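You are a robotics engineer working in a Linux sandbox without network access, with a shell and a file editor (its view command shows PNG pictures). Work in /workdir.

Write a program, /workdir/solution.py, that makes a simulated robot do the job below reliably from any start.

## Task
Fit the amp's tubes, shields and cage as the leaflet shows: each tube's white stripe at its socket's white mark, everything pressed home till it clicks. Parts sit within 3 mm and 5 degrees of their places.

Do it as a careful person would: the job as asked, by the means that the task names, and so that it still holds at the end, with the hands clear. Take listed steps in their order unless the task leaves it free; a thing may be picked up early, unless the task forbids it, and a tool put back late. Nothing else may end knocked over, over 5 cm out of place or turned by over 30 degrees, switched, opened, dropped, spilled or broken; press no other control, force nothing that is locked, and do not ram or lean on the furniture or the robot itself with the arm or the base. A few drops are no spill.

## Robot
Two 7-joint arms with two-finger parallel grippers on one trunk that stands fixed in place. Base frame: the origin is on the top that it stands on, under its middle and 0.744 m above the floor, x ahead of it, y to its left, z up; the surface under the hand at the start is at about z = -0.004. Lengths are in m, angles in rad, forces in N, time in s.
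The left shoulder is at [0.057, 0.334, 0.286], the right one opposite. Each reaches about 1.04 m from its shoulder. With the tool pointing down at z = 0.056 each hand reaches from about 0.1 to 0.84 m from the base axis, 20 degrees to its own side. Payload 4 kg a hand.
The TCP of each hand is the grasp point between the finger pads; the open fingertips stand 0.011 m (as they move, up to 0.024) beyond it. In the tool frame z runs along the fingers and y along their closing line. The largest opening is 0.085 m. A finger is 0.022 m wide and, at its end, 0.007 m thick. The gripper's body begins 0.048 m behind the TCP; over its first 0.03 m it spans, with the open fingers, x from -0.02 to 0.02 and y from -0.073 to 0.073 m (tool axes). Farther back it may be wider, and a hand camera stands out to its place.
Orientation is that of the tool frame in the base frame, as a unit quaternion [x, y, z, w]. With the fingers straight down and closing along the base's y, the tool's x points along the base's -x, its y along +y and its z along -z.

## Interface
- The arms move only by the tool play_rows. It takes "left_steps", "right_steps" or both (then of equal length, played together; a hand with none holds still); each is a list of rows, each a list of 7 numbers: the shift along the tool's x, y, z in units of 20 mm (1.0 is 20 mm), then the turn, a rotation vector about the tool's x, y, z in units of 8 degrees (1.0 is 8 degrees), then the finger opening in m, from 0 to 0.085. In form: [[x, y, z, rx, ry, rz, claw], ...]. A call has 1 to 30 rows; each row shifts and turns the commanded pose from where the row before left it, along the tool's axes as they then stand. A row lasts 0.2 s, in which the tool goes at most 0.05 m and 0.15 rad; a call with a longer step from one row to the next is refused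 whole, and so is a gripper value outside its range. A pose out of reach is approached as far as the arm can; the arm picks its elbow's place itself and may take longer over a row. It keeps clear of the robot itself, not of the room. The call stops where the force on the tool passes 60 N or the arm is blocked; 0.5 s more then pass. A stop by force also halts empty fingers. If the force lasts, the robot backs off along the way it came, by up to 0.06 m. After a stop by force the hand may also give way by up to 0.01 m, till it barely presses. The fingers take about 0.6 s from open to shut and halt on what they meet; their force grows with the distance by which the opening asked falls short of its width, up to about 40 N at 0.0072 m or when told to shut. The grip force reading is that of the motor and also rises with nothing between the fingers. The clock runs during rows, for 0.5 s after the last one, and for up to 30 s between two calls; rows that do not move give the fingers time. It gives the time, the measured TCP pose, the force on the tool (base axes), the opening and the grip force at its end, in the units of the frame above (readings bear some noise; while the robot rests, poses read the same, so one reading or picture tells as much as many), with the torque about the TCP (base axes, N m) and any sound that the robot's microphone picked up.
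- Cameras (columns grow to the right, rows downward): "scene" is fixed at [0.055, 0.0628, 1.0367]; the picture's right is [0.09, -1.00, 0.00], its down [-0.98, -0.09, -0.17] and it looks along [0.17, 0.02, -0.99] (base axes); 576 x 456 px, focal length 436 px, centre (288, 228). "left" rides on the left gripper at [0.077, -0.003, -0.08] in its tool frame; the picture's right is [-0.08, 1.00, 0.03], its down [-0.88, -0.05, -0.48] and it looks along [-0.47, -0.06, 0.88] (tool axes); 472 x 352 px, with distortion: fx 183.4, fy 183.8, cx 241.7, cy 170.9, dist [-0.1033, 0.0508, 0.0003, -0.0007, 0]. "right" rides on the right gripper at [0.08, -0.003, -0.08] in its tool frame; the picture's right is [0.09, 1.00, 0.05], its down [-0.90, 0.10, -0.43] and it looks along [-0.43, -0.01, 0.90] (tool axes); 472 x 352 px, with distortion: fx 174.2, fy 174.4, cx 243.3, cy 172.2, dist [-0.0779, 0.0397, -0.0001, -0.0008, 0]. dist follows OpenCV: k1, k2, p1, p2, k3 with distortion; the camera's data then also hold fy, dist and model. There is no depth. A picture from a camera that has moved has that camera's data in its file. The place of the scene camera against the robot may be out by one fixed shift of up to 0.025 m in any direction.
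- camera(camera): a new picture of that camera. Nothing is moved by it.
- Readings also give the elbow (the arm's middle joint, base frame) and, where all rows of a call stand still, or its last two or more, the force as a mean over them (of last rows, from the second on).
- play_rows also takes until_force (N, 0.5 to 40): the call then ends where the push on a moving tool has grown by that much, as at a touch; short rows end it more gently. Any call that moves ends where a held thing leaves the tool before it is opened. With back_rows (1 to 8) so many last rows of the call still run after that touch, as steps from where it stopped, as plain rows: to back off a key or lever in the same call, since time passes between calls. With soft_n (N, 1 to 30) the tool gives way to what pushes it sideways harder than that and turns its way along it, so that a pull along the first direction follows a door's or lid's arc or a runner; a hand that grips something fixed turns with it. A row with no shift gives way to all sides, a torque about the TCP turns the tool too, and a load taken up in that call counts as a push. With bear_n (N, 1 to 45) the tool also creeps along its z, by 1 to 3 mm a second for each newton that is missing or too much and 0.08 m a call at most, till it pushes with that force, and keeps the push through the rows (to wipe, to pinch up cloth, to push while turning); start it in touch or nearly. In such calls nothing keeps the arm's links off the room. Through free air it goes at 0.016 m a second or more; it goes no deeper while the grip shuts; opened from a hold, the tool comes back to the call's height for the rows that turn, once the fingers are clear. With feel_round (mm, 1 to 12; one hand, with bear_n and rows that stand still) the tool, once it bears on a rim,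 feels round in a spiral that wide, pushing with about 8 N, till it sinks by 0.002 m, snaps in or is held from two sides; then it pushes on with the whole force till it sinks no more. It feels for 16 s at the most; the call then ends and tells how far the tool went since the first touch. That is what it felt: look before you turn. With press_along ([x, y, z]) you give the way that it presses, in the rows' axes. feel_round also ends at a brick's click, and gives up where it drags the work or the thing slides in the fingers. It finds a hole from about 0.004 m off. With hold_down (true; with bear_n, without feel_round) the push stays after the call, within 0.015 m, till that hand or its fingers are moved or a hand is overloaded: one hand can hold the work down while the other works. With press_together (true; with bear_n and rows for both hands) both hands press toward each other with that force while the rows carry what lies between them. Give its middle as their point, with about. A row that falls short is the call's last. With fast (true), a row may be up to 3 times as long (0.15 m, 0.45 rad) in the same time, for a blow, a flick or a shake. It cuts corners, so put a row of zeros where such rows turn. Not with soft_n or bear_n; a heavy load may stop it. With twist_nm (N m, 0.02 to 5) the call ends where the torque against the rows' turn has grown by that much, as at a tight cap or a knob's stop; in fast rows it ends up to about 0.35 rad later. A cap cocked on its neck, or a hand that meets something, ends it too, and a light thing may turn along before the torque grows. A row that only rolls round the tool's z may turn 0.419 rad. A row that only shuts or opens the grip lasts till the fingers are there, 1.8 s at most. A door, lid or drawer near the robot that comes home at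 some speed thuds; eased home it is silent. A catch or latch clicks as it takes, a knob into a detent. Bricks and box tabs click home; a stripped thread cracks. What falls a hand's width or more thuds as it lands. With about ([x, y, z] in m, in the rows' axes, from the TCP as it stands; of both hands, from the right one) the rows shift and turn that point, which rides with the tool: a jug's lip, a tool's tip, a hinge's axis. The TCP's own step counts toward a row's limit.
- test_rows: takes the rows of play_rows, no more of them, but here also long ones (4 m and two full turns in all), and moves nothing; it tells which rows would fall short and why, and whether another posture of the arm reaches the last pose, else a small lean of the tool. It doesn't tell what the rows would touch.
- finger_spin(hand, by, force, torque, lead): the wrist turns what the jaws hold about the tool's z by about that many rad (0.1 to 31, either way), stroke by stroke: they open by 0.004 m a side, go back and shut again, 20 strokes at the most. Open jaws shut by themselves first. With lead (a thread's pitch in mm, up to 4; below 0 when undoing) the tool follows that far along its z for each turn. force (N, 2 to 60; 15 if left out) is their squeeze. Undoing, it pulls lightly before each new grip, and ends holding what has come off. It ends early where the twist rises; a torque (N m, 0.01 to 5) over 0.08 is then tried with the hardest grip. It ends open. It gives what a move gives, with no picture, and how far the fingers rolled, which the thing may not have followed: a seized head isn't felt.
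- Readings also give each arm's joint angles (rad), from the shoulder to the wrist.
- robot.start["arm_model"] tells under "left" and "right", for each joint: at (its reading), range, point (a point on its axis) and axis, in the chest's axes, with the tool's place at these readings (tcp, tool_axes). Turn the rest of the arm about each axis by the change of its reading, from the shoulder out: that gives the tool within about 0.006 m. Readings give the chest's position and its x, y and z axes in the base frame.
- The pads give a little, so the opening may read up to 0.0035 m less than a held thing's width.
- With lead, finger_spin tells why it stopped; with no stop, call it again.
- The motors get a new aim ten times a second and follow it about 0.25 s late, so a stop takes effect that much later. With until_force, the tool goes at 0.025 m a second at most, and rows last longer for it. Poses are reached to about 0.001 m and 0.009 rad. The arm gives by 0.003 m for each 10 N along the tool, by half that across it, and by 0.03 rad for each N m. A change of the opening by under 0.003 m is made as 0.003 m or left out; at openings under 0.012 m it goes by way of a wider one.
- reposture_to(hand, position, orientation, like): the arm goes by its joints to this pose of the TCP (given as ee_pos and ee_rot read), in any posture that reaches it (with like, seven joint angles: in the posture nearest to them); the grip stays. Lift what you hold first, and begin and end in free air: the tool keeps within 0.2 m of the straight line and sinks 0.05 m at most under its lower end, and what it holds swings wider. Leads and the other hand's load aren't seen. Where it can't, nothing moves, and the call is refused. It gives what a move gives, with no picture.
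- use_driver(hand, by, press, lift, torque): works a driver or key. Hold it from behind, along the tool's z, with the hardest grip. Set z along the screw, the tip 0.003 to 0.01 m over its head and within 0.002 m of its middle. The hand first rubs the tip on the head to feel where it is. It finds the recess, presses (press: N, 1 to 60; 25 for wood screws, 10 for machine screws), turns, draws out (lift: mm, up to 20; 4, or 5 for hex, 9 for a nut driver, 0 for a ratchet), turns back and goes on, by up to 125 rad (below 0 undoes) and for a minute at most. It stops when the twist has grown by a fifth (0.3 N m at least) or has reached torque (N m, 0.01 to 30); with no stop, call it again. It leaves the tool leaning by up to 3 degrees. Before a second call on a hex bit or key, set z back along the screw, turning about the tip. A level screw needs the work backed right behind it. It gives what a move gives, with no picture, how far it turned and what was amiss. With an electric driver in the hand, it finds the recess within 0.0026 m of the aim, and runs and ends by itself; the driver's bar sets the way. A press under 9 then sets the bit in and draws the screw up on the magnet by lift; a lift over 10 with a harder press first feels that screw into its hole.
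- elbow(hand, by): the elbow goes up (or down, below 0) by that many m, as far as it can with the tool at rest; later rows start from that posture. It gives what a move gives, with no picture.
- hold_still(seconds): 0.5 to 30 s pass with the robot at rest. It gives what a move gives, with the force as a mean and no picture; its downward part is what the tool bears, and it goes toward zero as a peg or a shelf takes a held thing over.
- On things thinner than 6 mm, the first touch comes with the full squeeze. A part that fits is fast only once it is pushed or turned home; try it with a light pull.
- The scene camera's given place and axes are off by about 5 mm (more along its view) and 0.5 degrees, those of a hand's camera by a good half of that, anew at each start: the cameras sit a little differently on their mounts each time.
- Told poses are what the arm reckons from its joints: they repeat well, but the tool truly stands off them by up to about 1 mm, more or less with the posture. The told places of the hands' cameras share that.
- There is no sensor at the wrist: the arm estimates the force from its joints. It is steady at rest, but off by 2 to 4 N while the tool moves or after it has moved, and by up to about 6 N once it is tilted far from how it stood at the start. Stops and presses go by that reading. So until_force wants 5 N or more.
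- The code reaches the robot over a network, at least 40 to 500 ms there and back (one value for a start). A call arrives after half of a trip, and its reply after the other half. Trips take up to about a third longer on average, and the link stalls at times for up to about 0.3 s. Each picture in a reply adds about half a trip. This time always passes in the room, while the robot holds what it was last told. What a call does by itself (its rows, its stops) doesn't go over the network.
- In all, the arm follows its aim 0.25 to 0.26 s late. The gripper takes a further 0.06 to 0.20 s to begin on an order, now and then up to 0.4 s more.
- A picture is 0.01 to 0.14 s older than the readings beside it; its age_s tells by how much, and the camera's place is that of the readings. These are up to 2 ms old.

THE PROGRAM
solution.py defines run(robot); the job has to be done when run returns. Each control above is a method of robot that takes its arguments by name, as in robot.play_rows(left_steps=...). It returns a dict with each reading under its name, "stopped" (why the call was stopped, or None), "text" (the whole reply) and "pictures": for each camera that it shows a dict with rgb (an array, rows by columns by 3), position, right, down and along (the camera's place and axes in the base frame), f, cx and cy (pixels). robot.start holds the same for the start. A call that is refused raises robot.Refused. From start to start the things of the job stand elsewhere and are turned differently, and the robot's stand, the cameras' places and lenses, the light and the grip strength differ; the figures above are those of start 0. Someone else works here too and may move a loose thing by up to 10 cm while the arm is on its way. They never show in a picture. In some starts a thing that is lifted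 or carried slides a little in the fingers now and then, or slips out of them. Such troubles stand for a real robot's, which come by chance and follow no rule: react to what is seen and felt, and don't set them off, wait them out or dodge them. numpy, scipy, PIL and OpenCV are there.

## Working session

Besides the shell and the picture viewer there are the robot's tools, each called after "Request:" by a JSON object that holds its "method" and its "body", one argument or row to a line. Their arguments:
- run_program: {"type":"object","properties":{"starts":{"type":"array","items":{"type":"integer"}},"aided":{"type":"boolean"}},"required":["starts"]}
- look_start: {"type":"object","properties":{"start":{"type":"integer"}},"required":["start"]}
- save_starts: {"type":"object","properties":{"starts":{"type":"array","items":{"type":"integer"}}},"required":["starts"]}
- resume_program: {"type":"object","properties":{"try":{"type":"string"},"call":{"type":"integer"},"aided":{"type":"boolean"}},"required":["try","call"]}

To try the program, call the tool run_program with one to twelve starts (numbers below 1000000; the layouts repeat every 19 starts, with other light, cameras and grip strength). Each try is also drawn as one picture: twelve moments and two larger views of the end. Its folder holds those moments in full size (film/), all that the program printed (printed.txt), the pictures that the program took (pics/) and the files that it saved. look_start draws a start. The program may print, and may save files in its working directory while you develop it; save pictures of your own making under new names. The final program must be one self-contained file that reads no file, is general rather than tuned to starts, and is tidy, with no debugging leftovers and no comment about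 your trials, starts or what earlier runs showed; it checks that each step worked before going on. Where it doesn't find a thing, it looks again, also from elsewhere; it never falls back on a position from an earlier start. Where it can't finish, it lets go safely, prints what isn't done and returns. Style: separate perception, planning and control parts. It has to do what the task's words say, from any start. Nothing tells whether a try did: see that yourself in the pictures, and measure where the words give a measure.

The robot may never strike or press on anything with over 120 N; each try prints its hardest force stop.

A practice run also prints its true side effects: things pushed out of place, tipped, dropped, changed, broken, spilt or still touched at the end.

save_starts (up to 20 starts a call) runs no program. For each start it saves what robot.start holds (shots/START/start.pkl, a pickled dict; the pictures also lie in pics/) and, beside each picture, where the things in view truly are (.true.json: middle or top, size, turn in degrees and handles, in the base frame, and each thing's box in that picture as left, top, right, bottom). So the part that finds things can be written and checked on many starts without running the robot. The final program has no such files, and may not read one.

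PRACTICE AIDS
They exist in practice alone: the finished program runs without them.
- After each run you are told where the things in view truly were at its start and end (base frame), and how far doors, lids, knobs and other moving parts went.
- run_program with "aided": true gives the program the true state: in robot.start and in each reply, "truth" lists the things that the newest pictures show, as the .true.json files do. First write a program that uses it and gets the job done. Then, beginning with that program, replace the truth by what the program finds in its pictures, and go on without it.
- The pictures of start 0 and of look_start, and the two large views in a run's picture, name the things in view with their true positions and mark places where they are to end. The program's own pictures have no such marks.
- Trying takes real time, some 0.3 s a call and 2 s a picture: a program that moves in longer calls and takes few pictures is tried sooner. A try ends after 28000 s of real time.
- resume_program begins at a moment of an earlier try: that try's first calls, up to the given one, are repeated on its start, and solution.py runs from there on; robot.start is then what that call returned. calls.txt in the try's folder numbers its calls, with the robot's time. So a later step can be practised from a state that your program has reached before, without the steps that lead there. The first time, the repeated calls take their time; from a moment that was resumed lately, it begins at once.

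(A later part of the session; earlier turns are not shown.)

```bash
cd /workdir && cat src/f_bench.py src/g_held.py src/m_arm.py
```

```text
# ======================================================================================
# Perception: what lies on the bench
# ======================================================================================

FOUND = 0.2


class Map:
    """A plan of part of the bench at one height, each spot taken from the views most above it."""

    STEP = 0.002

    def __init__(self, views, centre, reach, solids):
        self.sheet = sheet_at(pose(centre), reach, self.STEP)
        total, weight = np.zeros(self.sheet.shape, np.float32), np.zeros(self.sheet.shape[:2], np.float32)
        for view in views:
            steep = unit(view.eye - self.sheet)[..., 2]
            near = steep > 0.7
            tone, seen = view.plan_view(self.sheet[near], solids)
            share = seen * steep[near] ** 12 / (view.eye[2] - centre[2]) ** 4
            total[near] += tone * share[:, None]
            weight[near] += share
        self.seen = weight > 0
        self.tone = np.where(self.seen[..., None], total / np.maximum(weight, 1e-9)[..., None], np.float32(1))

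    def outside(self, solids, margin):
        free = self.seen.copy()
        for solid in solids:
            free[free] = solid.distance(self.sheet[free]) > margin
        return free

    @staticmethod
    def vivid(tone):
        logs = np.log(tone + 0.15)
        return logs + 1.5 * (logs - logs.mean(-1, keepdims=True))

    def matches(self, patches, scale, angles, free, count):
        """The places and headings at which the plan correlates best with a sketch made of patches."""
        logs = self.vivid(self.tone) * free[..., None]
        powers = np.dstack([free, logs.mean(-1), (logs ** 2).mean(-1)]).astype(np.float32)
        local = sheet_at(pose(), scale * np.hypot(max(np.abs(patches[0][:2])), patches[0][2]) + 0.002, self.STEP)
        scores = []
        for angle in angles:
            along, across, _ = np.moveaxis(local @ turn(EZ * angle) / scale, -1, 0)
            sketch, window = np.full(local.shape, patches[0][3]), None
            for start, end, half, tone in patches:
                inside = np.minimum(np.minimum(along - start, end - along), half - np.abs(across))
                cover = ramp(inside, -self.STEP, self.STEP)
                window = np.float32(cover / cover.sum()) if window is None else window
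                sketch += cover[..., None] * (tone - sketch)
            sketch = self.vivid(sketch)
            sketch -= (sketch.mean(-1) * window).sum()
            share, mean, square = np.moveaxis(correlate(powers, window), -1, 0)
            mean /= np.maximum(share, 0.1)
            product = sum(correlate(logs[..., i], sketch[..., i] * window) for i in range(3)) / 3
            product -= mean * correlate(powers[..., 0], sketch.mean(-1) * window)
            variance = np.maximum(square - share * mean ** 2, 0) + 0.01
            scores.append(product / np.sqrt(variance * ((sketch ** 2).mean(-1) * window).sum()) * (share > 0.55))
        turned = np.argmax(scores, axis=0)
        cells = peaks(np.max(scores, axis=0), 5, 0.25)[:count]
        DEBUG["ncc"] = np.max(scores, axis=0)[tuple(cells.T)]  # DEV
        return [(self.sheet[tuple(cell)], angles[turned[tuple(cell)]]) for cell in cells]


def sketch_of(kind):
    """How a lying part looks from above: patches (from, to, half width, tone) about its anchor."""
    top, side = kind.length, max(kind.radius, kind.half_width)
    if kind.is_tube:
        base = np.array(kind.base_tone)
        patches = [(-0.005, top + 0.008, side + 0.007, 0.8), (0, PINS, 0.003, base), (PINS, BASE_TOP, side, base),
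                   (*LABEL, side - 0.003, base + 0.1), (PINS, BASE_TOP, 0.005, base + 0.55),
                   (BASE_TOP, top, kind.top_radius, 0.58), (BASE_TOP, 0.041, 0.005, 0.85)]
    elif kind is SHIELD:
        patches = [(-0.012, top + 0.012, side + 0.008, 0.85), (0, top, side, 1.0), (0, top, 0.009, 2.0)]
    else:
        patches = [(-0.03, top + 0.03, side + 0.03, 0.85), (-0.005, top + 0.005, side + 0.005, 0.4)]
    return [(start - kind.anchor, end - kind.anchor, half, tone) for start, end, half, tone in patches]


SHIELD_TOP_SKETCH = [(-0.026, 0.026, 0.026, 0.9), (-0.015, 0.015, 0.015, 1.6), (-0.006, 0.006, 0.006, 0.4)]
HOLDER_SKETCH = [(-0.135, 0.135, 0.045, 0.85), (-0.12, 0.12, 0.03, 0.4), (-0.119, 0.119, 0.0245, (1.35, 1.0, 0.7))]
HOLDER_SKETCH += [(x - 0.009, x + 0.009, 0.009, 0.4) for x, _, _ in HOLDER_HOLES]


def find_clutter(plan, bench_height, known):
    """Boxes round whatever stands out from the bench top and is none of the known solids."""
    free = plan.outside(known, 0.003)
    logs = np.log(plan.tone + 0.15)
    filled = np.where(free[..., None], logs, blur(logs * free[..., None], 12) / (blur(free, 12)[..., None] + 1e-6))
    ground = cv2.medianBlur(np.uint8(np.clip(filled * 80 + 140, 0, 255)), 45) / 80 - 1.75
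    odd = filled - ground
    level = odd.mean(-1)
    glint = cv2.dilate(np.uint8((blur(level, 1) - blur(level, 3) > 0.17) & plan.outside(known, 0.008)), disc(5))
    mask = np.uint8(((np.ptp(odd, axis=-1) > 0.2) | (level > 0.3) | (glint > 0)) & free)
    mask = ndimage.binary_fill_holes(cv2.morphologyEx(mask, cv2.MORPH_CLOSE, disc(2))) & free
    labels, count = ndimage.label(cv2.morphologyEx(np.uint8(mask), cv2.MORPH_OPEN, disc(3)))
    solids = []
    for label in range(1, count + 1):
        centre, size, angle = cv2.minAreaRect(np.float32(plan.sheet[labels == label][:, :2]))
        is_small = max(size) < 0.036
        half = np.full(2, 0.013) if is_small else np.array(size) / 2 + 0.001
        solids.append(block(pose((*centre, bench_height)) @ spin(np.radians(angle)),
                            (*-half, 0), (*half, 0.017 if is_small else 0.032), is_small))
    return solids


def find_leaflet(views, amp):
    """The leaflet that leans behind the amp, as a solid."""
    def outline(_):
        corners = PAGE_WIDTH / 2 * np.outer([1, -1, -1, 1, 1], EY) + PAGE_HEIGHT * np.outer([0, 0, 1, 1, 0], EZ)
        return np.vstack([straight(a, b, 0.025) for a, b in zip(corners, corners[1:])])

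    def fit(frame, rounds):
        foot = frame[:3, 3]
        grow = 0.06 * (pose(-foot) - np.diag([0, 0, 0, 1]))
        return fit_outline(outline, frame, on_bench(foot, 0.022, 0.09) + [grow, slide(EZ * 0.008)],
                           views, amp.solids()[:2], rounds)

    views = nearest_views(views, amp.point([0.2, 0, 0.12]), (), 6)
    guesses = [amp.frame @ pose((0.12 * amp.scale + x, y, 0)) @ spin(angle) @ pose(axes=turn(EY * PAGE_LEAN))
               for x, y, angle in grid((0.025, 0.065), np.arange(-0.16, 0.17, 0.04), (-0.16, 0, 0.16))]
    fits = sorted((fit(guess, (1.0,)) for guess in guesses), key=lambda f: -f[1])
    frame, support = max((fit(frame, (0.6, 0.3, 0.1)) for frame, _ in fits[:4]), key=lambda f: f[1])
    size = np.linalg.norm(frame[:3, 0])
    DEBUG["leaflet"] = support  # DEV
    if support < 0.3:
        return None
    return block(pose(frame[:3, 3], frame[:3, :3] / size), (-0.002, -size * PAGE_WIDTH / 2 - 0.002, 0),
                 (0.16, size * PAGE_WIDTH / 2 + 0.002, size * PAGE_HEIGHT + 0.005))


def find_holder(plan, views, amp, solids):
    """The pose of the wooden tube holder, or None."""
    fits = [fit_holder(pose((*place[:2], amp.bench)) @ spin(angle), nearest_views(views, place, solids, 6), amp, solids, 0.02)
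            for place, angle in plan.matches(HOLDER_SKETCH, amp.scale, angles_to(180, 6), plan.seen, 6)]
    frame, support = max(fits, key=lambda fit: fit[1], default=(None, 0))
    DEBUG["holder"] = DEBUG["ncc"][0], support  # DEV
    return frame if support > 0.3 else None


def fit_holder(frame, views, amp, solids, way):
    return fit_outline(lambda eye: box_outline(eye, *amp.scale * HOLDER), frame,
                       on_bench(frame[:3, 3], way, 5 * way), views, solids, (1.0, 0.4, 0.15))


@dataclass
class Bench:
    """All that is known to stand and lie about."""
    amp: Amp
    leaflet: Solid
    holder: np.ndarray = None
    loose: list = field(default_factory=list)
    seated: list = field(default_factory=list)
    clutter: list = field(default_factory=list)

    def screens(self, without=None):
        """The solids that hide things from the cameras."""
        parts = [part.solid() for part in self.loose + self.seated if part is not without]
        return self.amp.solids()[:2] + [self.leaflet] + trunk_solids() + self.holder_solids()[:1] + parts

    def holder_solids(self):
        return [] if self.holder is None else [block(self.holder, *self.amp.scale * box) for box in (HOLDER, HOLDER_PAD)]

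    def solids(self, without=None):
        parts = [part.solid() for part in self.loose + self.seated if part is not without]
        return self.amp.solids() + [self.leaflet] + trunk_solids() + self.holder_solids() + parts + self.clutter

    def in_holder(self, part):
        return self.holder is not None and part.axis[2] > 0.9 and self.holder_solids()[0].distance(part.frame[:3, 3]) < 0

    def move_holder(self, matrix):
        for part in filter(self.in_holder, self.loose):
            part.frame = matrix @ part.frame
        self.holder = matrix @ self.holder

    def with_holder_moved(self, matrix):
        bench = replace(self, loose=[copy(part) for part in self.loose])
        bench.move_holder(matrix)
        return bench

    def covered_by(self, cover):
        return [part for part in self.seated if part is not cover and cover.solid().distance(part.middle) < 0]

    def has_room(self, part, slack):
        """Whether the part's axis keeps off the known solids."""
        axis = carry(part.frame, np.outer(np.linspace(0.25, 0.75, 4), EZ * part.length))
        return min(solid.distance(axis).min() for solid in self.screens()) > part.radius - slack

    def guesses(self, kind, plan, high_plan):
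        """Groups of poses worth trying wherever the plans hint at a part, and how far off they may be."""
        amp, free = self.amp, plan.outside(self.screens() + self.holder_solids(), 0.002)
        angles = angles_to(360 if kind.is_tube else 180, 15)
        for place, angle in plan.matches(sketch_of(kind), amp.scale, angles, free, 3 if kind is CAGE else 12):
            poses = lying_poses(kind, amp, place)
            if kind is CAGE:
                yield poses + standing_poses(kind, amp, place), 0.022
            elif kind is SHIELD:
                yield [part for part in poses if abs(part.axis @ heading(angle)) > 0.9], 0.009
            else:
                yield [part for part in poses if self.has_room(part, 0.009)], 0.004
        if kind is SHIELD:
            for place, _ in high_plan.matches(SHIELD_TOP_SKETCH, amp.scale, [0.0], high_plan.seen, 10):
                yield standing_poses(kind, amp, place), 0.006

    def fits(self, groups, views):
        screens = self.screens()
        for poses, way in groups:
            seeing = poses and nearest_views(views, poses[0].point(EZ * poses[0].kind.anchor), screens, 5)
            if len(seeing) > 1:
                yield best_fit(poses, seeing, screens, way)

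    def admit(self, fits, wanted):
        for part in sorted(fits, key=lambda part: -part.score):
            DEBUG["found"].append(part)  # DEV
            if part.score > FOUND and part.kind in wanted and (part.kind.is_tube and part.axis[2] > 0.9 or self.has_room(part, 0.008)) \
                    and all(known.solid().distance(part.middle) > 0.005 for known in self.loose):
                wanted.remove(part.kind)
                self.loose.append(part)

    def plan(self, views, height):
        return Map(views, (0.33, 0, self.amp.bench + height * self.amp.scale), (0.39, 0.54), self.screens())

    def locate_holder(self, views):
        self.holder = None
        self.holder = find_holder(self.plan(views, 0.02), views, self.amp, self.screens())

    def survey(self, views, wanted):
        """Finds the wanted parts and whatever else lies about."""
        wanted, self.loose, self.clutter = list(wanted), [], []
        DEBUG["found"] = []  # DEV
        if self.holder is not None:
            self.admit(self.fits([([Part(kind, self.amp.scale, self.holder @ pose(self.amp.scale * np.array(hole)))], 0.004)
                                  for hole in HOLDER_HOLES for kind in set(wanted) if kind.is_tube], views), wanted)
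        plan, high_plan = self.plan(views, 0.016), self.plan(views, SHIELD.length)
        for kind in (CAGE, RECTIFIER, PREAMP, POWER, SHIELD):
            if kind in wanted:
                self.admit(self.fits(self.guesses(kind, plan, high_plan), views), wanted)
        DEBUG["plan"] = plan  # DEV
        self.clutter = find_clutter(self.plan(views, 0.015), self.amp.bench, self.solids())

    def refit_near(self, part, views):
        """Fits the holder and the loose parts next to a part anew, from its close views."""
        if self.holder is not None and self.holder_solids()[0].distance(part.middle) < 0.07:
            screens = self.amp.solids() + [loose.solid() for loose in self.loose]
            frame, support = fit_holder(self.holder, views, self.amp, screens, 0.006)
            self.holder = frame if support > 0.3 else self.holder
        for near in self.loose:
            if near is not part and near.solid().distance(part.middle) < 0.07:
                found = best_fit([near], views, self.screens(near), 0.005)
                near.frame = found.frame if found.score > FOUND else near.frame
# ======================================================================================
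# Perception: parts in a hand, and the tubes' stripes
# ======================================================================================

def fit_held(part, views, way=0.008):
    """A held part fitted to views, all in the tool frame. It may have slid and turned between the pads."""
    pads = EZ * 0.012
    freedoms = [slide(EX * way), slide(EZ * way), pivot(pads, EY * 20 * way), slide(EY * 0.0015), pivot(pads, EX * 0.04)]
    if part.kind is CAGE or abs(part.axis[2]) < 0.9:
        freedoms.append(pivot(pads, EZ * 0.04))
    return fit_part(part, freedoms, views, (), (1.0, 0.4, 0.15))


def slid_by(part, before, after):
    """How far a part held by its top has slid out between two views of that hand's own camera.

    The light on it changes as the hand turns, so only the directions of its edges are compared.
    """
    def edge_directions(view, reach):
        sheet = sheet_at(pose(carry(part.frame, EZ * (part.length - 0.022)), axes_from(EX, EZ)),
                         (reach, 0.8 * part.radius), step)
        along, across = np.gradient(np.log(blur(sample(view.tone, before.project(sheet)).mean(-1), 1.2) + 0.1))
        rise = along + 1j * across
        doubled = rise ** 2 / (np.abs(rise) ** 2 + 0.02 ** 2)
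        return np.float32(np.dstack([doubled.real, doubled.imag]))

    step, most = 0.0004, 0.012
    match = cv2.matchTemplate(edge_directions(after, 0.036 + most), edge_directions(before, 0.036), cv2.TM_CCORR_NORMED)
    DEBUG["slid"] = match.ravel()  # DEV
    return step * match.argmax() - most


def stripe_angle(part, views, solids=()):
    """The angle about the tube's axis from its x to the white stripe; None if it isn't seen.

    A highlight on the base looks like the stripe but moves with the viewpoint, so each spot counts
    with the lesser of what its two best views show.
    """
    angles = angles_to(360, 1)
    places = grid(angles, (0.0145, 0.016, 0.026, 0.0275, 0.029, 0.0305))
    points = part.point((part.kind.radius + 0.0006) * heading(places[:, 0]) + places[:, 1:] * EZ).reshape(360, -1, 3)
    facing, ridges = [], []
    for view in views:
        white = np.median(sample(view.tone, view.project(points)).min(-1), axis=1)
        white = np.log(ndimage.uniform_filter1d(white, 7, mode="wrap") + 0.1)
        ridges.append(ndimage.uniform_filter1d(white, 9, mode="wrap") - np.maximum(np.roll(white, 17), np.roll(white, -17)))
        toward = unit(carry(inverse(part.frame), view.eye) * [1, 1, 0])
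        facing.append(np.where(view.sees(points, solids).all(1), heading(angles) @ toward, 0))
    order = np.argsort(facing, axis=0)[-2:]
    weights, best = (np.take_along_axis(np.array(values), order, 0) for values in (facing, ridges))
    evidence = np.where(weights.min(0) > 0.35, best.min(0), 0)
    peak = int(evidence.argmax())
    DEBUG["stripe"] = evidence[peak], np.roll(evidence, -peak)[20:-20].max()  # DEV
    if evidence[peak] < 0.15:
        return None
    near = np.arange(peak - 12, peak + 13)
    masses = [np.maximum(ridges[k][near % 360] - 0.4 * ridges[k][near % 360].max(), 0) for k in order[:, peak]]
    DEBUG["stripes"] = [np.average(near, weights=mass) for mass in masses], weights[:, peak]  # DEV
    return np.radians(np.average([np.average(near, weights=mass) for mass in masses], weights=weights[:, peak] ** 4))
# ======================================================================================
# Planning: the arms
# ======================================================================================

def split_zyz(matrices):
    """Both ways to write each rotation as turns about z, y and z."""
    m = matrices
    first = np.stack([np.arctan2(m[:, 1, 2], m[:, 0, 2]), np.arccos(np.clip(m[:, 2, 2], -1, 1)),
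                      np.arctan2(m[:, 2, 1], -m[:, 2, 0])], -1)
    return first, wrap(first * [1, -1, 1] + [np.pi, 0, np.pi])


class Arm:
    """Kinematics of one arm in the base frame. Postures are rows of seven joint angles."""

    def __init__(self, model, chest):
        self.at = np.array(model["at"])
        self.low, self.high = np.array(model["range"]).T
        self.points = carry(chest, model["point"])
        self.axes = unit(np.array(model["axis"]) @ chest[:3, :3].T)
        tool_axes = Rotation.from_matrix(np.array(model["tool_axes"]).T).as_matrix()
        self.tool = chest @ pose(model["tcp"], tool_axes)
        self.skew = np.array([np.cross(np.eye(3), axis) for axis in self.axes])
        points, axes, tool = (x[0] for x in self.forward(np.zeros(7)))
        self.signs = np.sign(axes[np.arange(7), [2, 1, 2, 1, 2, 1, 2]])
        self.shoulder = np.append(points[0, :2], points[1, 2])
        self.upper, self.fore = points[3, 2] - points[1, 2], points[5, 2] - points[3, 2]
        self.hand = tool[2, 3] - points[5, 2]
        self.upright = tool[:3, :3]

    def forward(self, postures):
        """Joint points, joint axes and tool poses."""
        change = np.atleast_2d(postures) - self.at
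        count = len(change)
        sines, versines = np.sin(change)[..., None, None], 1 - np.cos(change)[..., None, None]
        rotation, shift = np.tile(np.eye(3), (count, 1, 1)), np.zeros((count, 3))
        points, axes = np.empty((2, count, 7, 3))
        for i, skew in enumerate(self.skew):
            points[:, i] = rotation @ self.points[i] + shift
            axes[:, i] = rotation @ self.axes[i]
            rotation = rotation @ (np.eye(3) + sines[:, i] * skew + versines[:, i] * (skew @ skew))
            shift = points[:, i] - rotation @ self.points[i]
        tools = np.tile(np.eye(4), (count, 1, 1))
        tools[:, :3, :3] = rotation @ self.tool[:3, :3]
        tools[:, :3, 3] = rotation @ self.tool[:3, 3] + shift
        return points, axes, tools

    def slack(self, postures):
        """Distance to the nearest joint limit."""
        return np.minimum(postures - self.low, self.high - postures).min(-1)

    def settle(self, postures, targets, rounds=4):
        """Least change of the postures that puts the tool at the targets, and whether it does."""
        postures = np.array(np.atleast_2d(postures), float)
        for _ in range(rounds):
            points, axes, tools = self.forward(postures)
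            error = np.hstack([targets[..., :3, 3] - tools[:, :3, 3],
                               0.3 * rotvec(targets[..., :3, :3] @ tools[:, :3, :3].transpose(0, 2, 1))])
            jacobian = np.concatenate([np.cross(axes, tools[:, None, :3, 3] - points), 0.3 * axes], -1)
            normal = jacobian.transpose(0, 2, 1) @ jacobian + 1e-5 * np.eye(6)
            postures += np.clip((jacobian @ np.linalg.solve(normal, error[..., None]))[..., 0], -0.4, 0.4)
        return postures, np.linalg.norm(error, axis=1) < 0.002

    def bend(self, target):
        """The elbow's angle for a tool pose."""
        span = np.linalg.norm(target[:3, 3] - self.hand * target[:3, 2] - self.shoulder)
        return np.arccos(np.clip((span ** 2 - self.upper ** 2 - self.fore ** 2) / (2 * self.upper * self.fore), -1, 1))

    def has_room_for(self, target):
        return 0.45 < self.bend(target) < self.high[3] - 0.05

    def postures(self, target, slack=0.08):
        """Postures that reach a tool pose, with the elbow at places all round its circle."""
        line = target[:3, 3] - self.hand * target[:3, 2] - self.shoulder
        span, bend = np.linalg.norm(line), self.bend(target)
        if not self.has_room_for(target):
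            return np.empty((0, 7))
        along = (self.upper ** 2 - self.fore ** 2 + span ** 2) / (2 * span)
        outward = heading(np.radians(np.arange(-126, 127, 14))) @ axes_from(line, EZ).T
        upper = unit(along * unit(line) + np.sqrt(self.upper ** 2 - along ** 2) * outward)
        hinge = unit(np.cross(upper, line))
        shoulder = np.stack([np.cross(hinge, upper), hinge, upper], -1)
        wrist = (shoulder @ turn(EY * bend)).transpose(0, 2, 1) @ target[:3, :3] @ self.upright.T
        elbow = np.full((len(upper), 1), bend)
        found = np.vstack([np.hstack([a, elbow, b]) for a in split_zyz(shoulder) for b in split_zyz(wrist)])
        found *= self.signs
        found = found[self.slack(found) > slack - 0.05]
        if not len(found):
            return found
        found, reached = self.settle(found, target, 3)
        return found[reached & (self.slack(found) > slack)]
```

```bash
cd /workdir && cat src/n_world.py src/p_grasp.py
```

```text
# ======================================================================================
# Planning: room to move
# ======================================================================================

NO_BALLS = np.empty((0, 4))


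def trunk_solids():
    """The mast between the robot's arms, and the plates that they stand on."""
    return [block(pose(), (-0.06, -0.056, -0.02), (0.052, 0.056, 0.1), True),
            *(block(pose((0.057, y, 0)), (-0.05, -0.05, -0.02), (0.05, 0.05, 0.017)) for y in (-0.334, 0.334)),
            block(pose(), (-0.12, -0.032, 0.09), (0.078, 0.032, 0.135)),
            block(pose((-0.005, 0, 0.12), turn(EY * -0.245)), (-0.028, -0.028, 0), (0.028, 0.028, 0.9), True)]


def unknown_room():
    """What to keep clear of before anything has been seen."""
    return trunk_solids() + [block(pose(), (-1, -2, -1), (2, 2, 0.15)), block(pose(), (0.45, -2, -1), (2, 2, 0.29)),
                             block(pose(), (0.64, -2, -1), (2, 2, 2))]


def room(bench, headroom):
    """The bench top with headroom over it, the wall behind the leaflet, and the unseen sides."""
    page = bench.leaflet
    foot = pose(carry(page.frame, page.half * [-1, 0, -1]), axes_from(EZ, page.frame[:3, 0]))
    return [block(pose(), (-1, -2, -1), (2, 2, bench.amp.bench + headroom)), block(foot, (0.21, -2, -1), (2, 2, 2)),
            block(pose(), (0.4, 0.53, -1), (2, 2, 0.29)), block(pose(), (-1, 0.56, -1), (2, 2, 0.08)),
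            block(pose(), (-1, -2, -1), (2, -0.58, 0.15))]


def fingertip(width):
    """How far the fingertips stand beyond the TCP at an opening."""
    return np.sqrt(0.0575 ** 2 - (width / 2 - 0.0057) ** 2) - 0.033


def hand_balls(width, camera):
    """Balls (x, y, z, radius) in the tool frame that fill out a hand with its camera."""
    tip, half = fingertip(width), width / 2
    swing = 0.695 - np.arcsin((half - 0.0057) / 0.0575)
    crank = np.array([0.0306 + 0.0317 * np.cos(swing - 0.12), -0.0835 + 0.0317 * np.sin(swing - 0.12)])
    side = [(x, half + radius - 0.0005, tip - back, radius) for back, radius in ((0.0035, 0.0042), (0.01, 0.0052))
            for x in (radius - 0.0117, 0, 0.0117 - radius)]
    side += [(x, half + 0.007, tip - 0.019, 0.007) for x in (-0.005, 0.005)]
    side += [(x, half + 0.009, tip - 0.031, 0.009) for x in (-0.004, 0.004)]
    side += [(0, half + 0.017, tip - 0.043, 0.011)]
    for y, z in np.linspace([half + 0.0075, tip - 0.0445], [0.0132, -0.0775], 4)[:3]:
        side += [(x, y, z, 0.0075) for x in (-0.013, 0.013)]
    for y, z in np.linspace([half + 0.0255, tip - 0.051], crank, 3):
        side += [(x, y, z, 0.01) for x in (-0.006, 0.006)]
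    side += [(x, 0.021, -0.086, 0.023) for x in (-0.009, 0.009)]
    side += [(0.052, 0.028, -0.158, 0.024), (-0.04, 0.008, -0.1, 0.022)]
    side = np.array(side)
    middle = [(0, 0, -0.115, 0.043), (0, 0, -0.155, 0.046), (0.052, 0, -0.158, 0.024),
              (*(camera + [0.006, 0, -0.014]), 0.026)]
    return np.vstack([side, side * [1, -1, 1, 1], middle])


def place_balls(frames, balls):
    """The balls as they stand at each of the poses."""
    frames = frames.reshape(-1, 4, 4)
    centres = balls[:, :3] @ frames[:, :3, :3].transpose(0, 2, 1) + frames[:, None, :3, 3]
    return np.concatenate([centres, np.broadcast_to(balls[:, 3:], centres.shape[:2] + (1,))], -1)


def link_balls(points):
    """Balls along the upper arm, the forearm and the wrist, from the joints' points."""
    balls = []
    for start, end, shares, radius in ((1, 3, np.linspace(0, 1, 8), 0.062),
                                       (3, 5, np.linspace(0.17, 1, 6), 0.054),
                                       (5, 6, (0.33, 0.66), 0.046)):
        for share in shares:
            centre = points[:, start] + share * (points[:, end] - points[:, start])
            balls.append(np.column_stack([centre, np.full(len(centre), radius)]))
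    return np.stack(balls, 1)


def gap_to_solids(balls, solids, horizon=0.06):
    """For each set of balls its least distance to the solids, up to the horizon."""
    gaps = np.full(len(balls), horizon)
    low, high = balls[..., :3].min(0), balls[..., :3].max(0)
    spread = np.linalg.norm(high - low, axis=1) / 2 + balls[0, :, 3]
    for solid in solids:
        near = solid.distance((low + high) / 2) - spread < horizon
        if near.any():
            gaps = np.minimum(gaps, (solid.distance(balls[:, near, :3]) - balls[:, near, 3]).min(1))
    return gaps


def gap_to_balls(balls, others):
    """For each set of balls its least distance to other balls."""
    squares = ((balls[..., :3] ** 2).sum(-1)[..., None] + (others[..., :3] ** 2).sum(-1)[..., None, :]
               - 2 * balls[..., :3] @ np.swapaxes(others[..., :3], -1, -2))
    return (np.sqrt(np.maximum(squares, 0)) - balls[..., 3:] - others[..., None, :, 3]).min((1, 2))


@dataclass
class Stance:
    """How an arm stands: its posture, its opening and the balls of its load in the tool frame."""
    arm: Arm
    camera: np.ndarray
    posture: np.ndarray
    width: float
    load: np.ndarray = field(default_factory=NO_BALLS.copy)

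    def hand(self):
        return np.vstack([hand_balls(self.width, self.camera[:3, 3]), self.load])

    def balls(self):
        points, _, tools = self.arm.forward(self.posture)
        return np.vstack([link_balls(points)[0], place_balls(tools, self.hand())[0]])

    def column(self):
        return block(pose(self.arm.shoulder), (-0.052, -0.052, -0.4), (0.052, 0.052, 0), True)


class Mover:
    """Plans for one arm among the solids, while the other arm stands still."""

    MARGIN = 0.015
    WEIGHTS = np.array([1.0, 1.2, 0.8, 1.0, 0.6, 0.6, 0.25])

    def __init__(self, stance, partner, solids, partner_balls=None):
        self.stance, self.arm, self.solids = stance, stance.arm, solids
        self.columns = [stance.column(), partner.column()]
        self.hand = stance.hand()
        self.others = partner.balls() if partner_balls is None else partner_balls
        self.random = np.random.default_rng(0)

    def arm_gaps(self, postures):
        """Clearance of the links, and of the hand from its own arm."""
        points, _, tools = self.arm.forward(postures)
        links, hand = link_balls(points), place_balls(tools, self.hand)
        gaps = [gap_to_solids(links[:, 1:], self.solids), gap_to_solids(links[:, 8:], self.columns),
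                gap_to_solids(hand, self.columns), gap_to_balls(hand, links[:, :7])]
        if len(self.others):
            gaps.append(gap_to_balls(links, self.others))
        return np.min(gaps, axis=0)

    def hand_gaps(self, tools):
        hand = place_balls(tools, self.hand)
        gaps = gap_to_solids(hand, self.solids + self.columns)
        return np.minimum(gaps, gap_to_balls(hand, self.others)) if len(self.others) else gaps

    def gaps(self, postures):
        return np.minimum(self.arm_gaps(postures), self.hand_gaps(self.arm.forward(postures)[2]))

    def effort(self, postures):
        """Joint travel from the present posture, with a surcharge on awkward postures."""
        travel = np.linalg.norm((postures - self.stance.posture) * self.WEIGHTS, axis=1)
        twisted = np.maximum(np.abs(postures[:, [0, 2, 4]]) - [1.6, 2.0, 1.9], 0).sum(1)
        cramped = np.maximum(0.25 - self.arm.slack(postures), 0)
        return travel + 1.5 * twisted + 4 * cramped + 0.5 * np.maximum(np.abs(postures[:, 1]) - 1.1, 0)

    def options(self, tool, margin=MARGIN):
        """Clear postures for a tool pose and their efforts, the best first."""
        postures = self.arm.postures(tool)
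        if not len(postures):
            return postures, np.empty(0)
        gaps = self.arm_gaps(postures)
        efforts = self.effort(postures) + 20 * np.maximum(0.045 - gaps, 0)
        order = [i for i in np.argsort(efforts) if gaps[i] > margin]
        return postures[order], efforts[order]

    def follow(self, posture, tools, margin=0.008):
        """The posture after straight moves through the tool poses; None if the arm can't follow."""
        trail = []
        for tool in tools:
            for step in interpolate(self.arm.forward(posture)[2][0], tool, 0.03, 0.3):
                (posture,), (reached,) = self.arm.settle(posture, step, 3)
                if not reached or self.arm.slack(posture) < 0.05:
                    return None
                trail.append(posture)
        return posture if self.arm_gaps(np.array(trail)).min() > margin else None

    def _between(self, a, b):
        return np.linspace(a, b, int(np.abs((b - a) * self.WEIGHTS).sum() / 0.05) + 3)

    def route(self, goal):
        """Postures that lead to the goal by straight joint moves; None if none are found."""
        start = self.stance.posture
        ends = np.array([start, goal])
        end_gaps = self.gaps(ends) - 0.001

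        def is_clear(a, b):
            postures = self._between(a, b)
            away = np.linalg.norm((postures[:, None] - ends) * self.WEIGHTS, axis=-1)
            needed = np.minimum(0.022, (end_gaps + 0.03 * away).min(1))
            return all((self.gaps(postures[i::3]) > needed[i::3]).all() for i in range(3))

        path = [start, goal] if is_clear(start, goal) else self._search(start, goal, is_clear)
        if path is None:
            return None
        path = self._shorten(path, is_clear)
        return [posture for a, b in zip(path, path[1:]) for posture in self._legs(a, b)]

    def _search(self, start, goal, is_clear):
        """Grows a tree of clear moves from each end until the two meet."""
        trees = [[[start]], [[goal]]]
        for attempt in range(500):
            grown, facing = trees[attempt % 2], trees[1 - attempt % 2]
            branch = grown[self.random.integers(len(grown)) if attempt > 12 else 0]
            if attempt < 6 or attempt % 3 == 0:
                shift = self.random.normal(0, 0.01 * min(attempt, 7), 3) + EZ * (0.06 + 0.04 * (attempt // 2 % 3))
                tool = pose(shift) @ self.arm.forward(branch[-1])[2][0]
                new = self.arm.settle(branch[-1], tool)[0][0]
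            else:
                pull = self.random.uniform(0, 0.7, 7) * (facing[0][0] - branch[-1])
                new = branch[-1] + pull + self.random.normal(0, 0.25, 7)
            new = np.clip(new, self.arm.low + 0.1, self.arm.high - 0.1)
            if new[3] < 0.4 or min(abs(new[1]), abs(new[5])) < 0.15 or not is_clear(branch[-1], new):
                continue
            grown.append(branch + [new])
            for twig in sorted(facing, key=lambda b: np.linalg.norm((b[-1] - new) * self.WEIGHTS))[:3]:
                if is_clear(new, twig[-1]):
                    path = grown[-1] + twig[::-1]
                    return path[::-1] if attempt % 2 else path
        return None

    @staticmethod
    def _shorten(path, is_clear):
        kept = [0]
        while kept[-1] < len(path) - 1:
            here = kept[-1]
            kept.append(next(i for i in range(len(path) - 1, here, -1)
                             if i == here + 1 or is_clear(path[here], path[i])))
        return [path[i] for i in kept]

    def _legs(self, a, b):
        """Splits a joint move until the tool keeps near the straight line on each leg."""
        trace = self.arm.forward(np.linspace(a, b, 13))[2][:, :3, 3]
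        bulge = np.linalg.norm(trace - np.linspace(trace[0], trace[-1], 13), axis=1).max()
        if bulge < 0.12 and trace[:, 2].min() > min(trace[0, 2], trace[-1, 2]) - 0.03:
            return [b]
        return self._legs(a, (a + b) / 2) + self._legs((a + b) / 2, b)

    def viewpoints(self, target, offsets, rolls):
        """Tool poses and postures that put the camera at one of the offsets from the target.

        Earlier offsets are preferred. The target shows in the half that the fingers leave free.
        """
        sight = self.stance.camera @ pose(axes=turn(EX * 0.2))
        found = []
        for rank, offset in enumerate(offsets):
            eye = pose(target + offset, axes_from(-np.asarray(offset), EY))
            tools = np.array([eye @ spin(roll) @ inverse(sight) for roll in np.radians(rolls)])
            for tool in tools[self.hand_gaps(tools) > self.MARGIN]:
                postures, efforts = self.options(tool)
                if len(postures):
                    found.append((efforts[0] + 0.6 * rank, tool, postures[0]))
            if len(found) > 2 and min(f[0] for f in found) < 0.6 * rank + 1.6:
                break
        return [(tool, posture) for _, tool, posture in sorted(found, key=lambda f: f[0])]
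# ======================================================================================
# Planning: grasps, handovers and seats
# ======================================================================================

OPEN, EMPTY = 0.085, 0.0008
TOP_GRIP = 0.028
CAGE_WALL = 0.003


@dataclass
class Grasp:
    """A tool pose with the jaws' opening before they shut and the width that they should then hold."""
    tool: np.ndarray
    opening: float
    width: float
    cost: float = 0.0
    hand: str = None
    posture: np.ndarray = None

    @property
    def approach(self):
        return self.tool @ pose(EZ * -0.07)

    def moved(self, matrix):
        return replace(self, tool=matrix @ self.tool)


def is_top_hold(part):
    """Whether a part, given in the tool frame, is held by its top."""
    return part.axis[2] < -0.85


def jaws_at(tips, forward, closing, width):
    """Both tool poses that put the middle between the fingertips at a point."""
    tool = pose(tips - forward * fingertip(width), axes_from(forward, np.cross(closing, forward)))
    return tool, tool @ spin(np.pi)


def top_grasps(part, rolls):
    width = 2 * part.kind.top_radius * part.scale
    tips = carry(part.frame, EZ * (part.length - TOP_GRIP))
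    for roll in [0.0] if part.kind is CAGE else rolls:
        for tool in jaws_at(tips, -part.axis, part.frame[:3, :3] @ heading(roll), width):
            for play, cost in ((0.022, 0), (0.01, 0.6)):
                yield Grasp(tool, width + play, width, cost)


def side_grasps(part):
    """Grasps across a round part that leave its top free for the other hand."""
    down = axes_from(part.axis, -EZ)[:, 0]
    highest = part.length - TOP_GRIP - 0.016
    for height, roll, pitch, depth in grid((0.017, 0.0225, 0.029, 0.046), (0, 12, -12, 24, -24, 36, -36),
                                           (-30, -15, 0, 15, 30, 45, 60), (0.01, 0.007, 0.0045)):
        if height * part.scale > highest:
            continue
        width = 2 * part.scale * (part.kind.radius if height < 0.04 else part.kind.top_radius)
        across = turn(part.axis * np.radians(roll)) @ down
        forward = np.cos(np.radians(pitch)) * across + np.sin(np.radians(pitch)) * part.axis
        cost = abs(roll) / 30 + abs(pitch - 5) / 40 + 20 * abs(height - 0.0225) + 250 * (0.01 - depth)
        for tool in jaws_at(part.point(EZ * height) + depth * forward, forward, np.cross(across, part.axis), width):
            camera_in_way = 0.7 * (tool[:3, 0] @ part.axis > 0)
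            for play, tight in ((0.018, 0), (0.009, 0.4), (0.004, 1.2)):
                yield Grasp(tool, width + play, width, cost + camera_in_way + tight)


def wall_grasps(cage):
    """Pinches of a wall at the cage's open end, the inner finger passing under the next wall's edge."""
    half = cage.corners[1]
    for up, side in ((EX, EY), (-EX, EY), (EY, EX), (-EY, EX)):
        for sign, pitch in grid((-1, 1), np.radians((35, 45, 60, 90))):
            forward, under = np.sin(pitch) * EZ - np.cos(pitch) * up, -np.cos(pitch) * EZ - np.sin(pitch) * up
            corner = up * (half - CAGE_WALL) + sign * side * (half - CAGE_WALL / 2)
            tips = corner + 0.0145 * under + 0.029 * cage.scale * forward
            for tool in jaws_at(tips, forward, side, CAGE_WALL):
                cost = abs(pitch - 0.8) + 0.3 * (tool[:3, 0] @ under < 0)
                yield Grasp(cage.frame @ tool, 0.022, CAGE_WALL, cost)


def grasps_of(part):
    """The grasps of a loose part that come from above."""
    if part.axis[2] > 0.9:
        grasps = top_grasps(part, angles_to(180, 15))
    else:
        grasps = wall_grasps(part) if part.kind is CAGE else side_grasps(part)
    return [grasp for grasp in grasps if grasp.tool[2, 2] < -0.45]


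def clear_grasps(grasps, solids, camera, motions=(), least=0.0008):
    """The grasps for which the hand has room, also through the motions; the best first."""
    groups, clear = {}, []
    for grasp in grasps:
        groups.setdefault(grasp.opening, []).append(grasp)
    for opening, group in groups.items():
        tools, balls = np.array([grasp.tool for grasp in group]), hand_balls(opening, camera[:3, 3])
        stages = [tools @ pose(EZ * -back) for back in (-0.001, 0.015, 0.04, 0.07)] + [m @ tools for m in motions]
        gaps = np.full(len(tools), 0.01)
        for stage in stages:
            if (left := gaps > least).any():
                gaps[left] = np.minimum(gaps[left], gap_to_solids(place_balls(stage[left], balls), solids, 0.01))
        clear += [replace(grasp, cost=grasp.cost + 500 * max(0.0035 - gap, 0))
                  for grasp, gap in zip(group, gaps) if gap > least]
    return sorted(clear, key=lambda grasp: grasp.cost)


def reachable(mover, tools, tries=3):
    """The best posture for the first tool pose from which the arm can follow the others, and its effort."""
    postures, efforts = mover.options(tools[0])
    for posture, effort in list(zip(postures, efforts))[:tries]:
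        if len(tools) == 1 or mover.follow(posture, tools[1:]) is not None:
            return posture, effort
    return None, np.inf


def plan_grasp(grasps, stances, solids, motions=(), least=0.0008):
    """The best of the grasps that an arm can reach, lead through the motions and lift; or None.

    Earlier stances are preferred. The other arm is taken to be out of the way.
    """
    best, tried = None, set()
    for rank, (hand, stance) in enumerate(stances.items()):
        clear = clear_grasps(grasps, solids + [s.column() for s in stances.values()], stance.camera, motions, least)
        if not clear:
            break
        mover = Mover(stance, stances[other(hand)], solids, NO_BALLS)
        for grasp in clear:
            if best is not None and grasp.cost + 0.7 * rank > best.cost - 0.3:
                break
            key = (hand, *np.round(grasp.tool[:3, :3], 2).ravel(), *np.round(grasp.tool[:3, 3] / 0.04))
            if key not in tried:
                tried.add(key)
                path = [grasp.approach, grasp.tool] + [motion @ grasp.tool for motion in motions]
                posture, effort = reachable(mover, path + [pose(EZ * 0.07) @ path[-1]])
                cost = grasp.cost + 0.7 * rank + 0.1 * effort
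                if posture is not None and (best is None or cost < best.cost):
                    best = replace(grasp, cost=cost, hand=hand, posture=posture)
    return best


def part_balls(part):
    """Balls that cover a part."""
    if part.kind is CAGE:
        centres, radius = part.point(grid([0], np.linspace(-0.042, 0.042, 4), np.linspace(0.016, 0.09, 4))), 0.033
    else:
        centres, radius = part.point(grid([0], [0], np.linspace(0.01, part.kind.length - 0.01, 5))), part.radius + 0.002
    return np.column_stack([centres, np.full(len(centres), radius)])


def receiving_grasps(part, giver_tool):
    """Top grasps of a held part; jaws that cross the giver's straighten it and come first."""
    closing = part.frame[:3, :3].T @ giver_tool[:3, 1]
    grasps = top_grasps(part, np.arctan2(closing[1], closing[0]) + np.array([np.pi / 2, 0]))
    return [replace(grasp, cost=abs(grasp.tool[:3, 1] @ giver_tool[:3, 1])) for grasp in grasps if not grasp.cost]


def plan_receipt(part, giver, taker, solids):
    """How the taker gets at the top of the part that the giver holds as it stands, or None."""
    giver_tool = giver.arm.forward(giver.posture)[2][0]
    mover = Mover(replace(taker, width=2 * part.radius + 0.022), replace(giver, load=NO_BALLS), solids)
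    found = []
    for grasp in receiving_grasps(part, giver_tool):
        if mover.hand_gaps(np.array([grasp.tool, grasp.approach])).min() > 0.002:
            posture, effort = reachable(mover, [grasp.approach, grasp.tool], 2)
            if posture is not None:
                found.append(replace(grasp, cost=grasp.cost + 0.3 * effort, posture=posture))
    return min(found, key=lambda grasp: grasp.cost, default=None)


def plan_handovers(held, giver, taker, solids, bench_height):
    """Tool poses and postures in which the giver can offer its part: low, and in front of the amp."""
    side = np.sign(taker.arm.shoulder[1])
    mover, offers = Mover(giver, taker, solids), []
    for x, y, z, azimuth, elevation, roll in grid((0.21, 0.27, 0.33), (-0.16, -0.08, 0), (0.15, 0.21, 0.28),
                                                  (90, 65), (10, 40, 70), (0, 40, -40, 90, -90)):
        axis = bearing(side * np.radians(azimuth), np.radians(elevation))
        axes = axes_from(axis, -EZ) @ turn(EZ * np.radians(roll)) @ axes_from(held.axis, EZ).T
        tool = pose([x, side * y, bench_height + z] - axes @ held.middle, axes)
        offers.append((8 * x + 10 * z + abs(roll) / 60 + abs(elevation - 25) / 60, tool))
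    gaps = mover.hand_gaps(np.array([tool for _, tool in offers]))
    for _, tool in sorted((offer for offer, gap in zip(offers, gaps) if gap > 0.03), key=lambda offer: offer[0]):
        part = held.moved(tool)
        reach = next(top_grasps(part, [0.0]))
        if not (giver.arm.has_room_for(tool @ pose(EZ * -0.06)) and taker.arm.has_room_for(reach.approach)):
            continue
        body = np.array([(0, 0, -back, 0.075) for back in (0.08, 0.16, 0.24)])
        if gap_to_solids(place_balls(reach.tool, body), solids)[0] < 0.01:
            continue
        posture, _ = reachable(mover, [tool, tool @ pose(EZ * -0.06)], 2)
        if (posture is not None and plan_receipt(part, replace(giver, posture=posture), taker, solids)
                and mover.route(posture)):
            yield tool, posture


def plan_showings(held, holder, watcher, solids, bench_height):
    """Poses in which the holder can turn its part a full turn before the watcher's camera.

    Yields the holder's tool pose and posture, the way to turn, and the watcher's tool pose and posture.
    """
    side, mover = np.sign(watcher.arm.shoulder[1]), Mover(holder, watcher, solids)
    way = -1.0 if holder.posture[6] > 0 else 1.0
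    distance = {CAGE: 0.21, SHIELD: 0.15}.get(held.kind, 0.125)
    for z, y, x, elevation, azimuth in grid((0.09, 0.14, 0.2), (0.04, -0.03, -0.1), (0.21, 0.27), (45, 65), (70, 40)):
        foot = np.array([x, side * y, bench_height + z])
        axes = axes_from(bearing(side * np.radians(azimuth), -np.radians(elevation)), EZ)
        tool = pose(foot, axes) @ pose(EZ * -held.frame[2, 3])
        turning = np.array([tool @ spin(angle) for angle in angles_to(360, 30)])
        if mover.hand_gaps(turning).min() < 0.025 or not len(postures := mover.options(tool, 0.03)[0]):
            continue
        posture = np.append(postures[0][:6], -2.79 * way)
        tool = tool @ spin(holder.arm.signs[6] * (posture[6] - postures[0][6]))
        wide = mover.hand[mover.hand[:, 3] > 0.0095]
        sweep = np.vstack([replace(holder, posture=posture).balls(), place_balls(turning, wide).reshape(-1, 4)])
        offsets = [(distance + more) * axes @ bearing(np.radians(around), np.radians(ahead))
                   for more, ahead, around in grid((0, 0.025), (0, 15), (0, 35, -35))]
        target = foot - 0.025 * axes[:, 2]
        for view in Mover(watcher, holder, solids, sweep).viewpoints(target, offsets, range(0, 360, 30))[:1]:
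            if mover.route(posture) and Mover(watcher, replace(holder, posture=posture), solids).route(view[1]):
                yield tool, posture, way * holder.arm.signs[6], view


def plan_placing(held, frames, rise, mover):
    """The tool pose that puts a held part at one of the frames, and the posture for a rise above it."""
    found = []
    for frame in frames:
        tool = frame @ inverse(held.frame)
        above = pose(EZ * rise) @ tool
        if mover.hand_gaps(above[None])[0] > 0.003:
            posture, effort = reachable(mover, [above, pose(EZ * -0.012) @ tool])
            if posture is not None:
                found.append((effort, tool, posture))
    return min(found, key=lambda option: option[0])[1:] if found else None


def plan_put_downs(held, bench, stance, partner):
    """Tool poses that rest a held part on a free spot, and the postures above them.

    A part held by its top is stood up, a tube in the holder; any other is laid down.
    """
    amp, upright = bench.amp, is_top_hold(held)
    in_holder = upright and held.kind.is_tube and bench.holder is not None
    spots = grid(np.arange(0.2, 0.5, 0.03), np.arange(-0.39, 0.4, 0.03), [amp.bench])
    spots = carry(bench.holder, amp.scale * np.array(HOLDER_HOLES)) if in_holder else spots
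    level = axes_from(held.axis, -EZ)
    mover = Mover(stance, partner, replace(bench, holder=None if in_holder else bench.holder).solids() + room(bench, -0.04))
    corners = carry(held.frame, grid(*held.corners.T)) if held.kind is CAGE or upright else None
    for spot in sorted(spots, key=lambda spot: np.linalg.norm(spot - stance.arm.shoulder * [0, 0.7, 0] - 0.3 * EX)):
        for angle in angles_to(360, 45):
            axes = (turn(EZ * angle) if upright else axes_from(heading(angle), EZ)) @ level.T
            height = held.radius if corners is None else -((corners - held.middle) @ axes[2]).min()
            tool = pose(spot + EZ * height - axes @ held.middle, axes)
            if mover.hand_gaps(tool[None])[0] > 0.008:
                posture, _ = reachable(mover, [pose(EZ * 0.07) @ tool, tool])
                if posture is not None:
                    yield tool, posture
```

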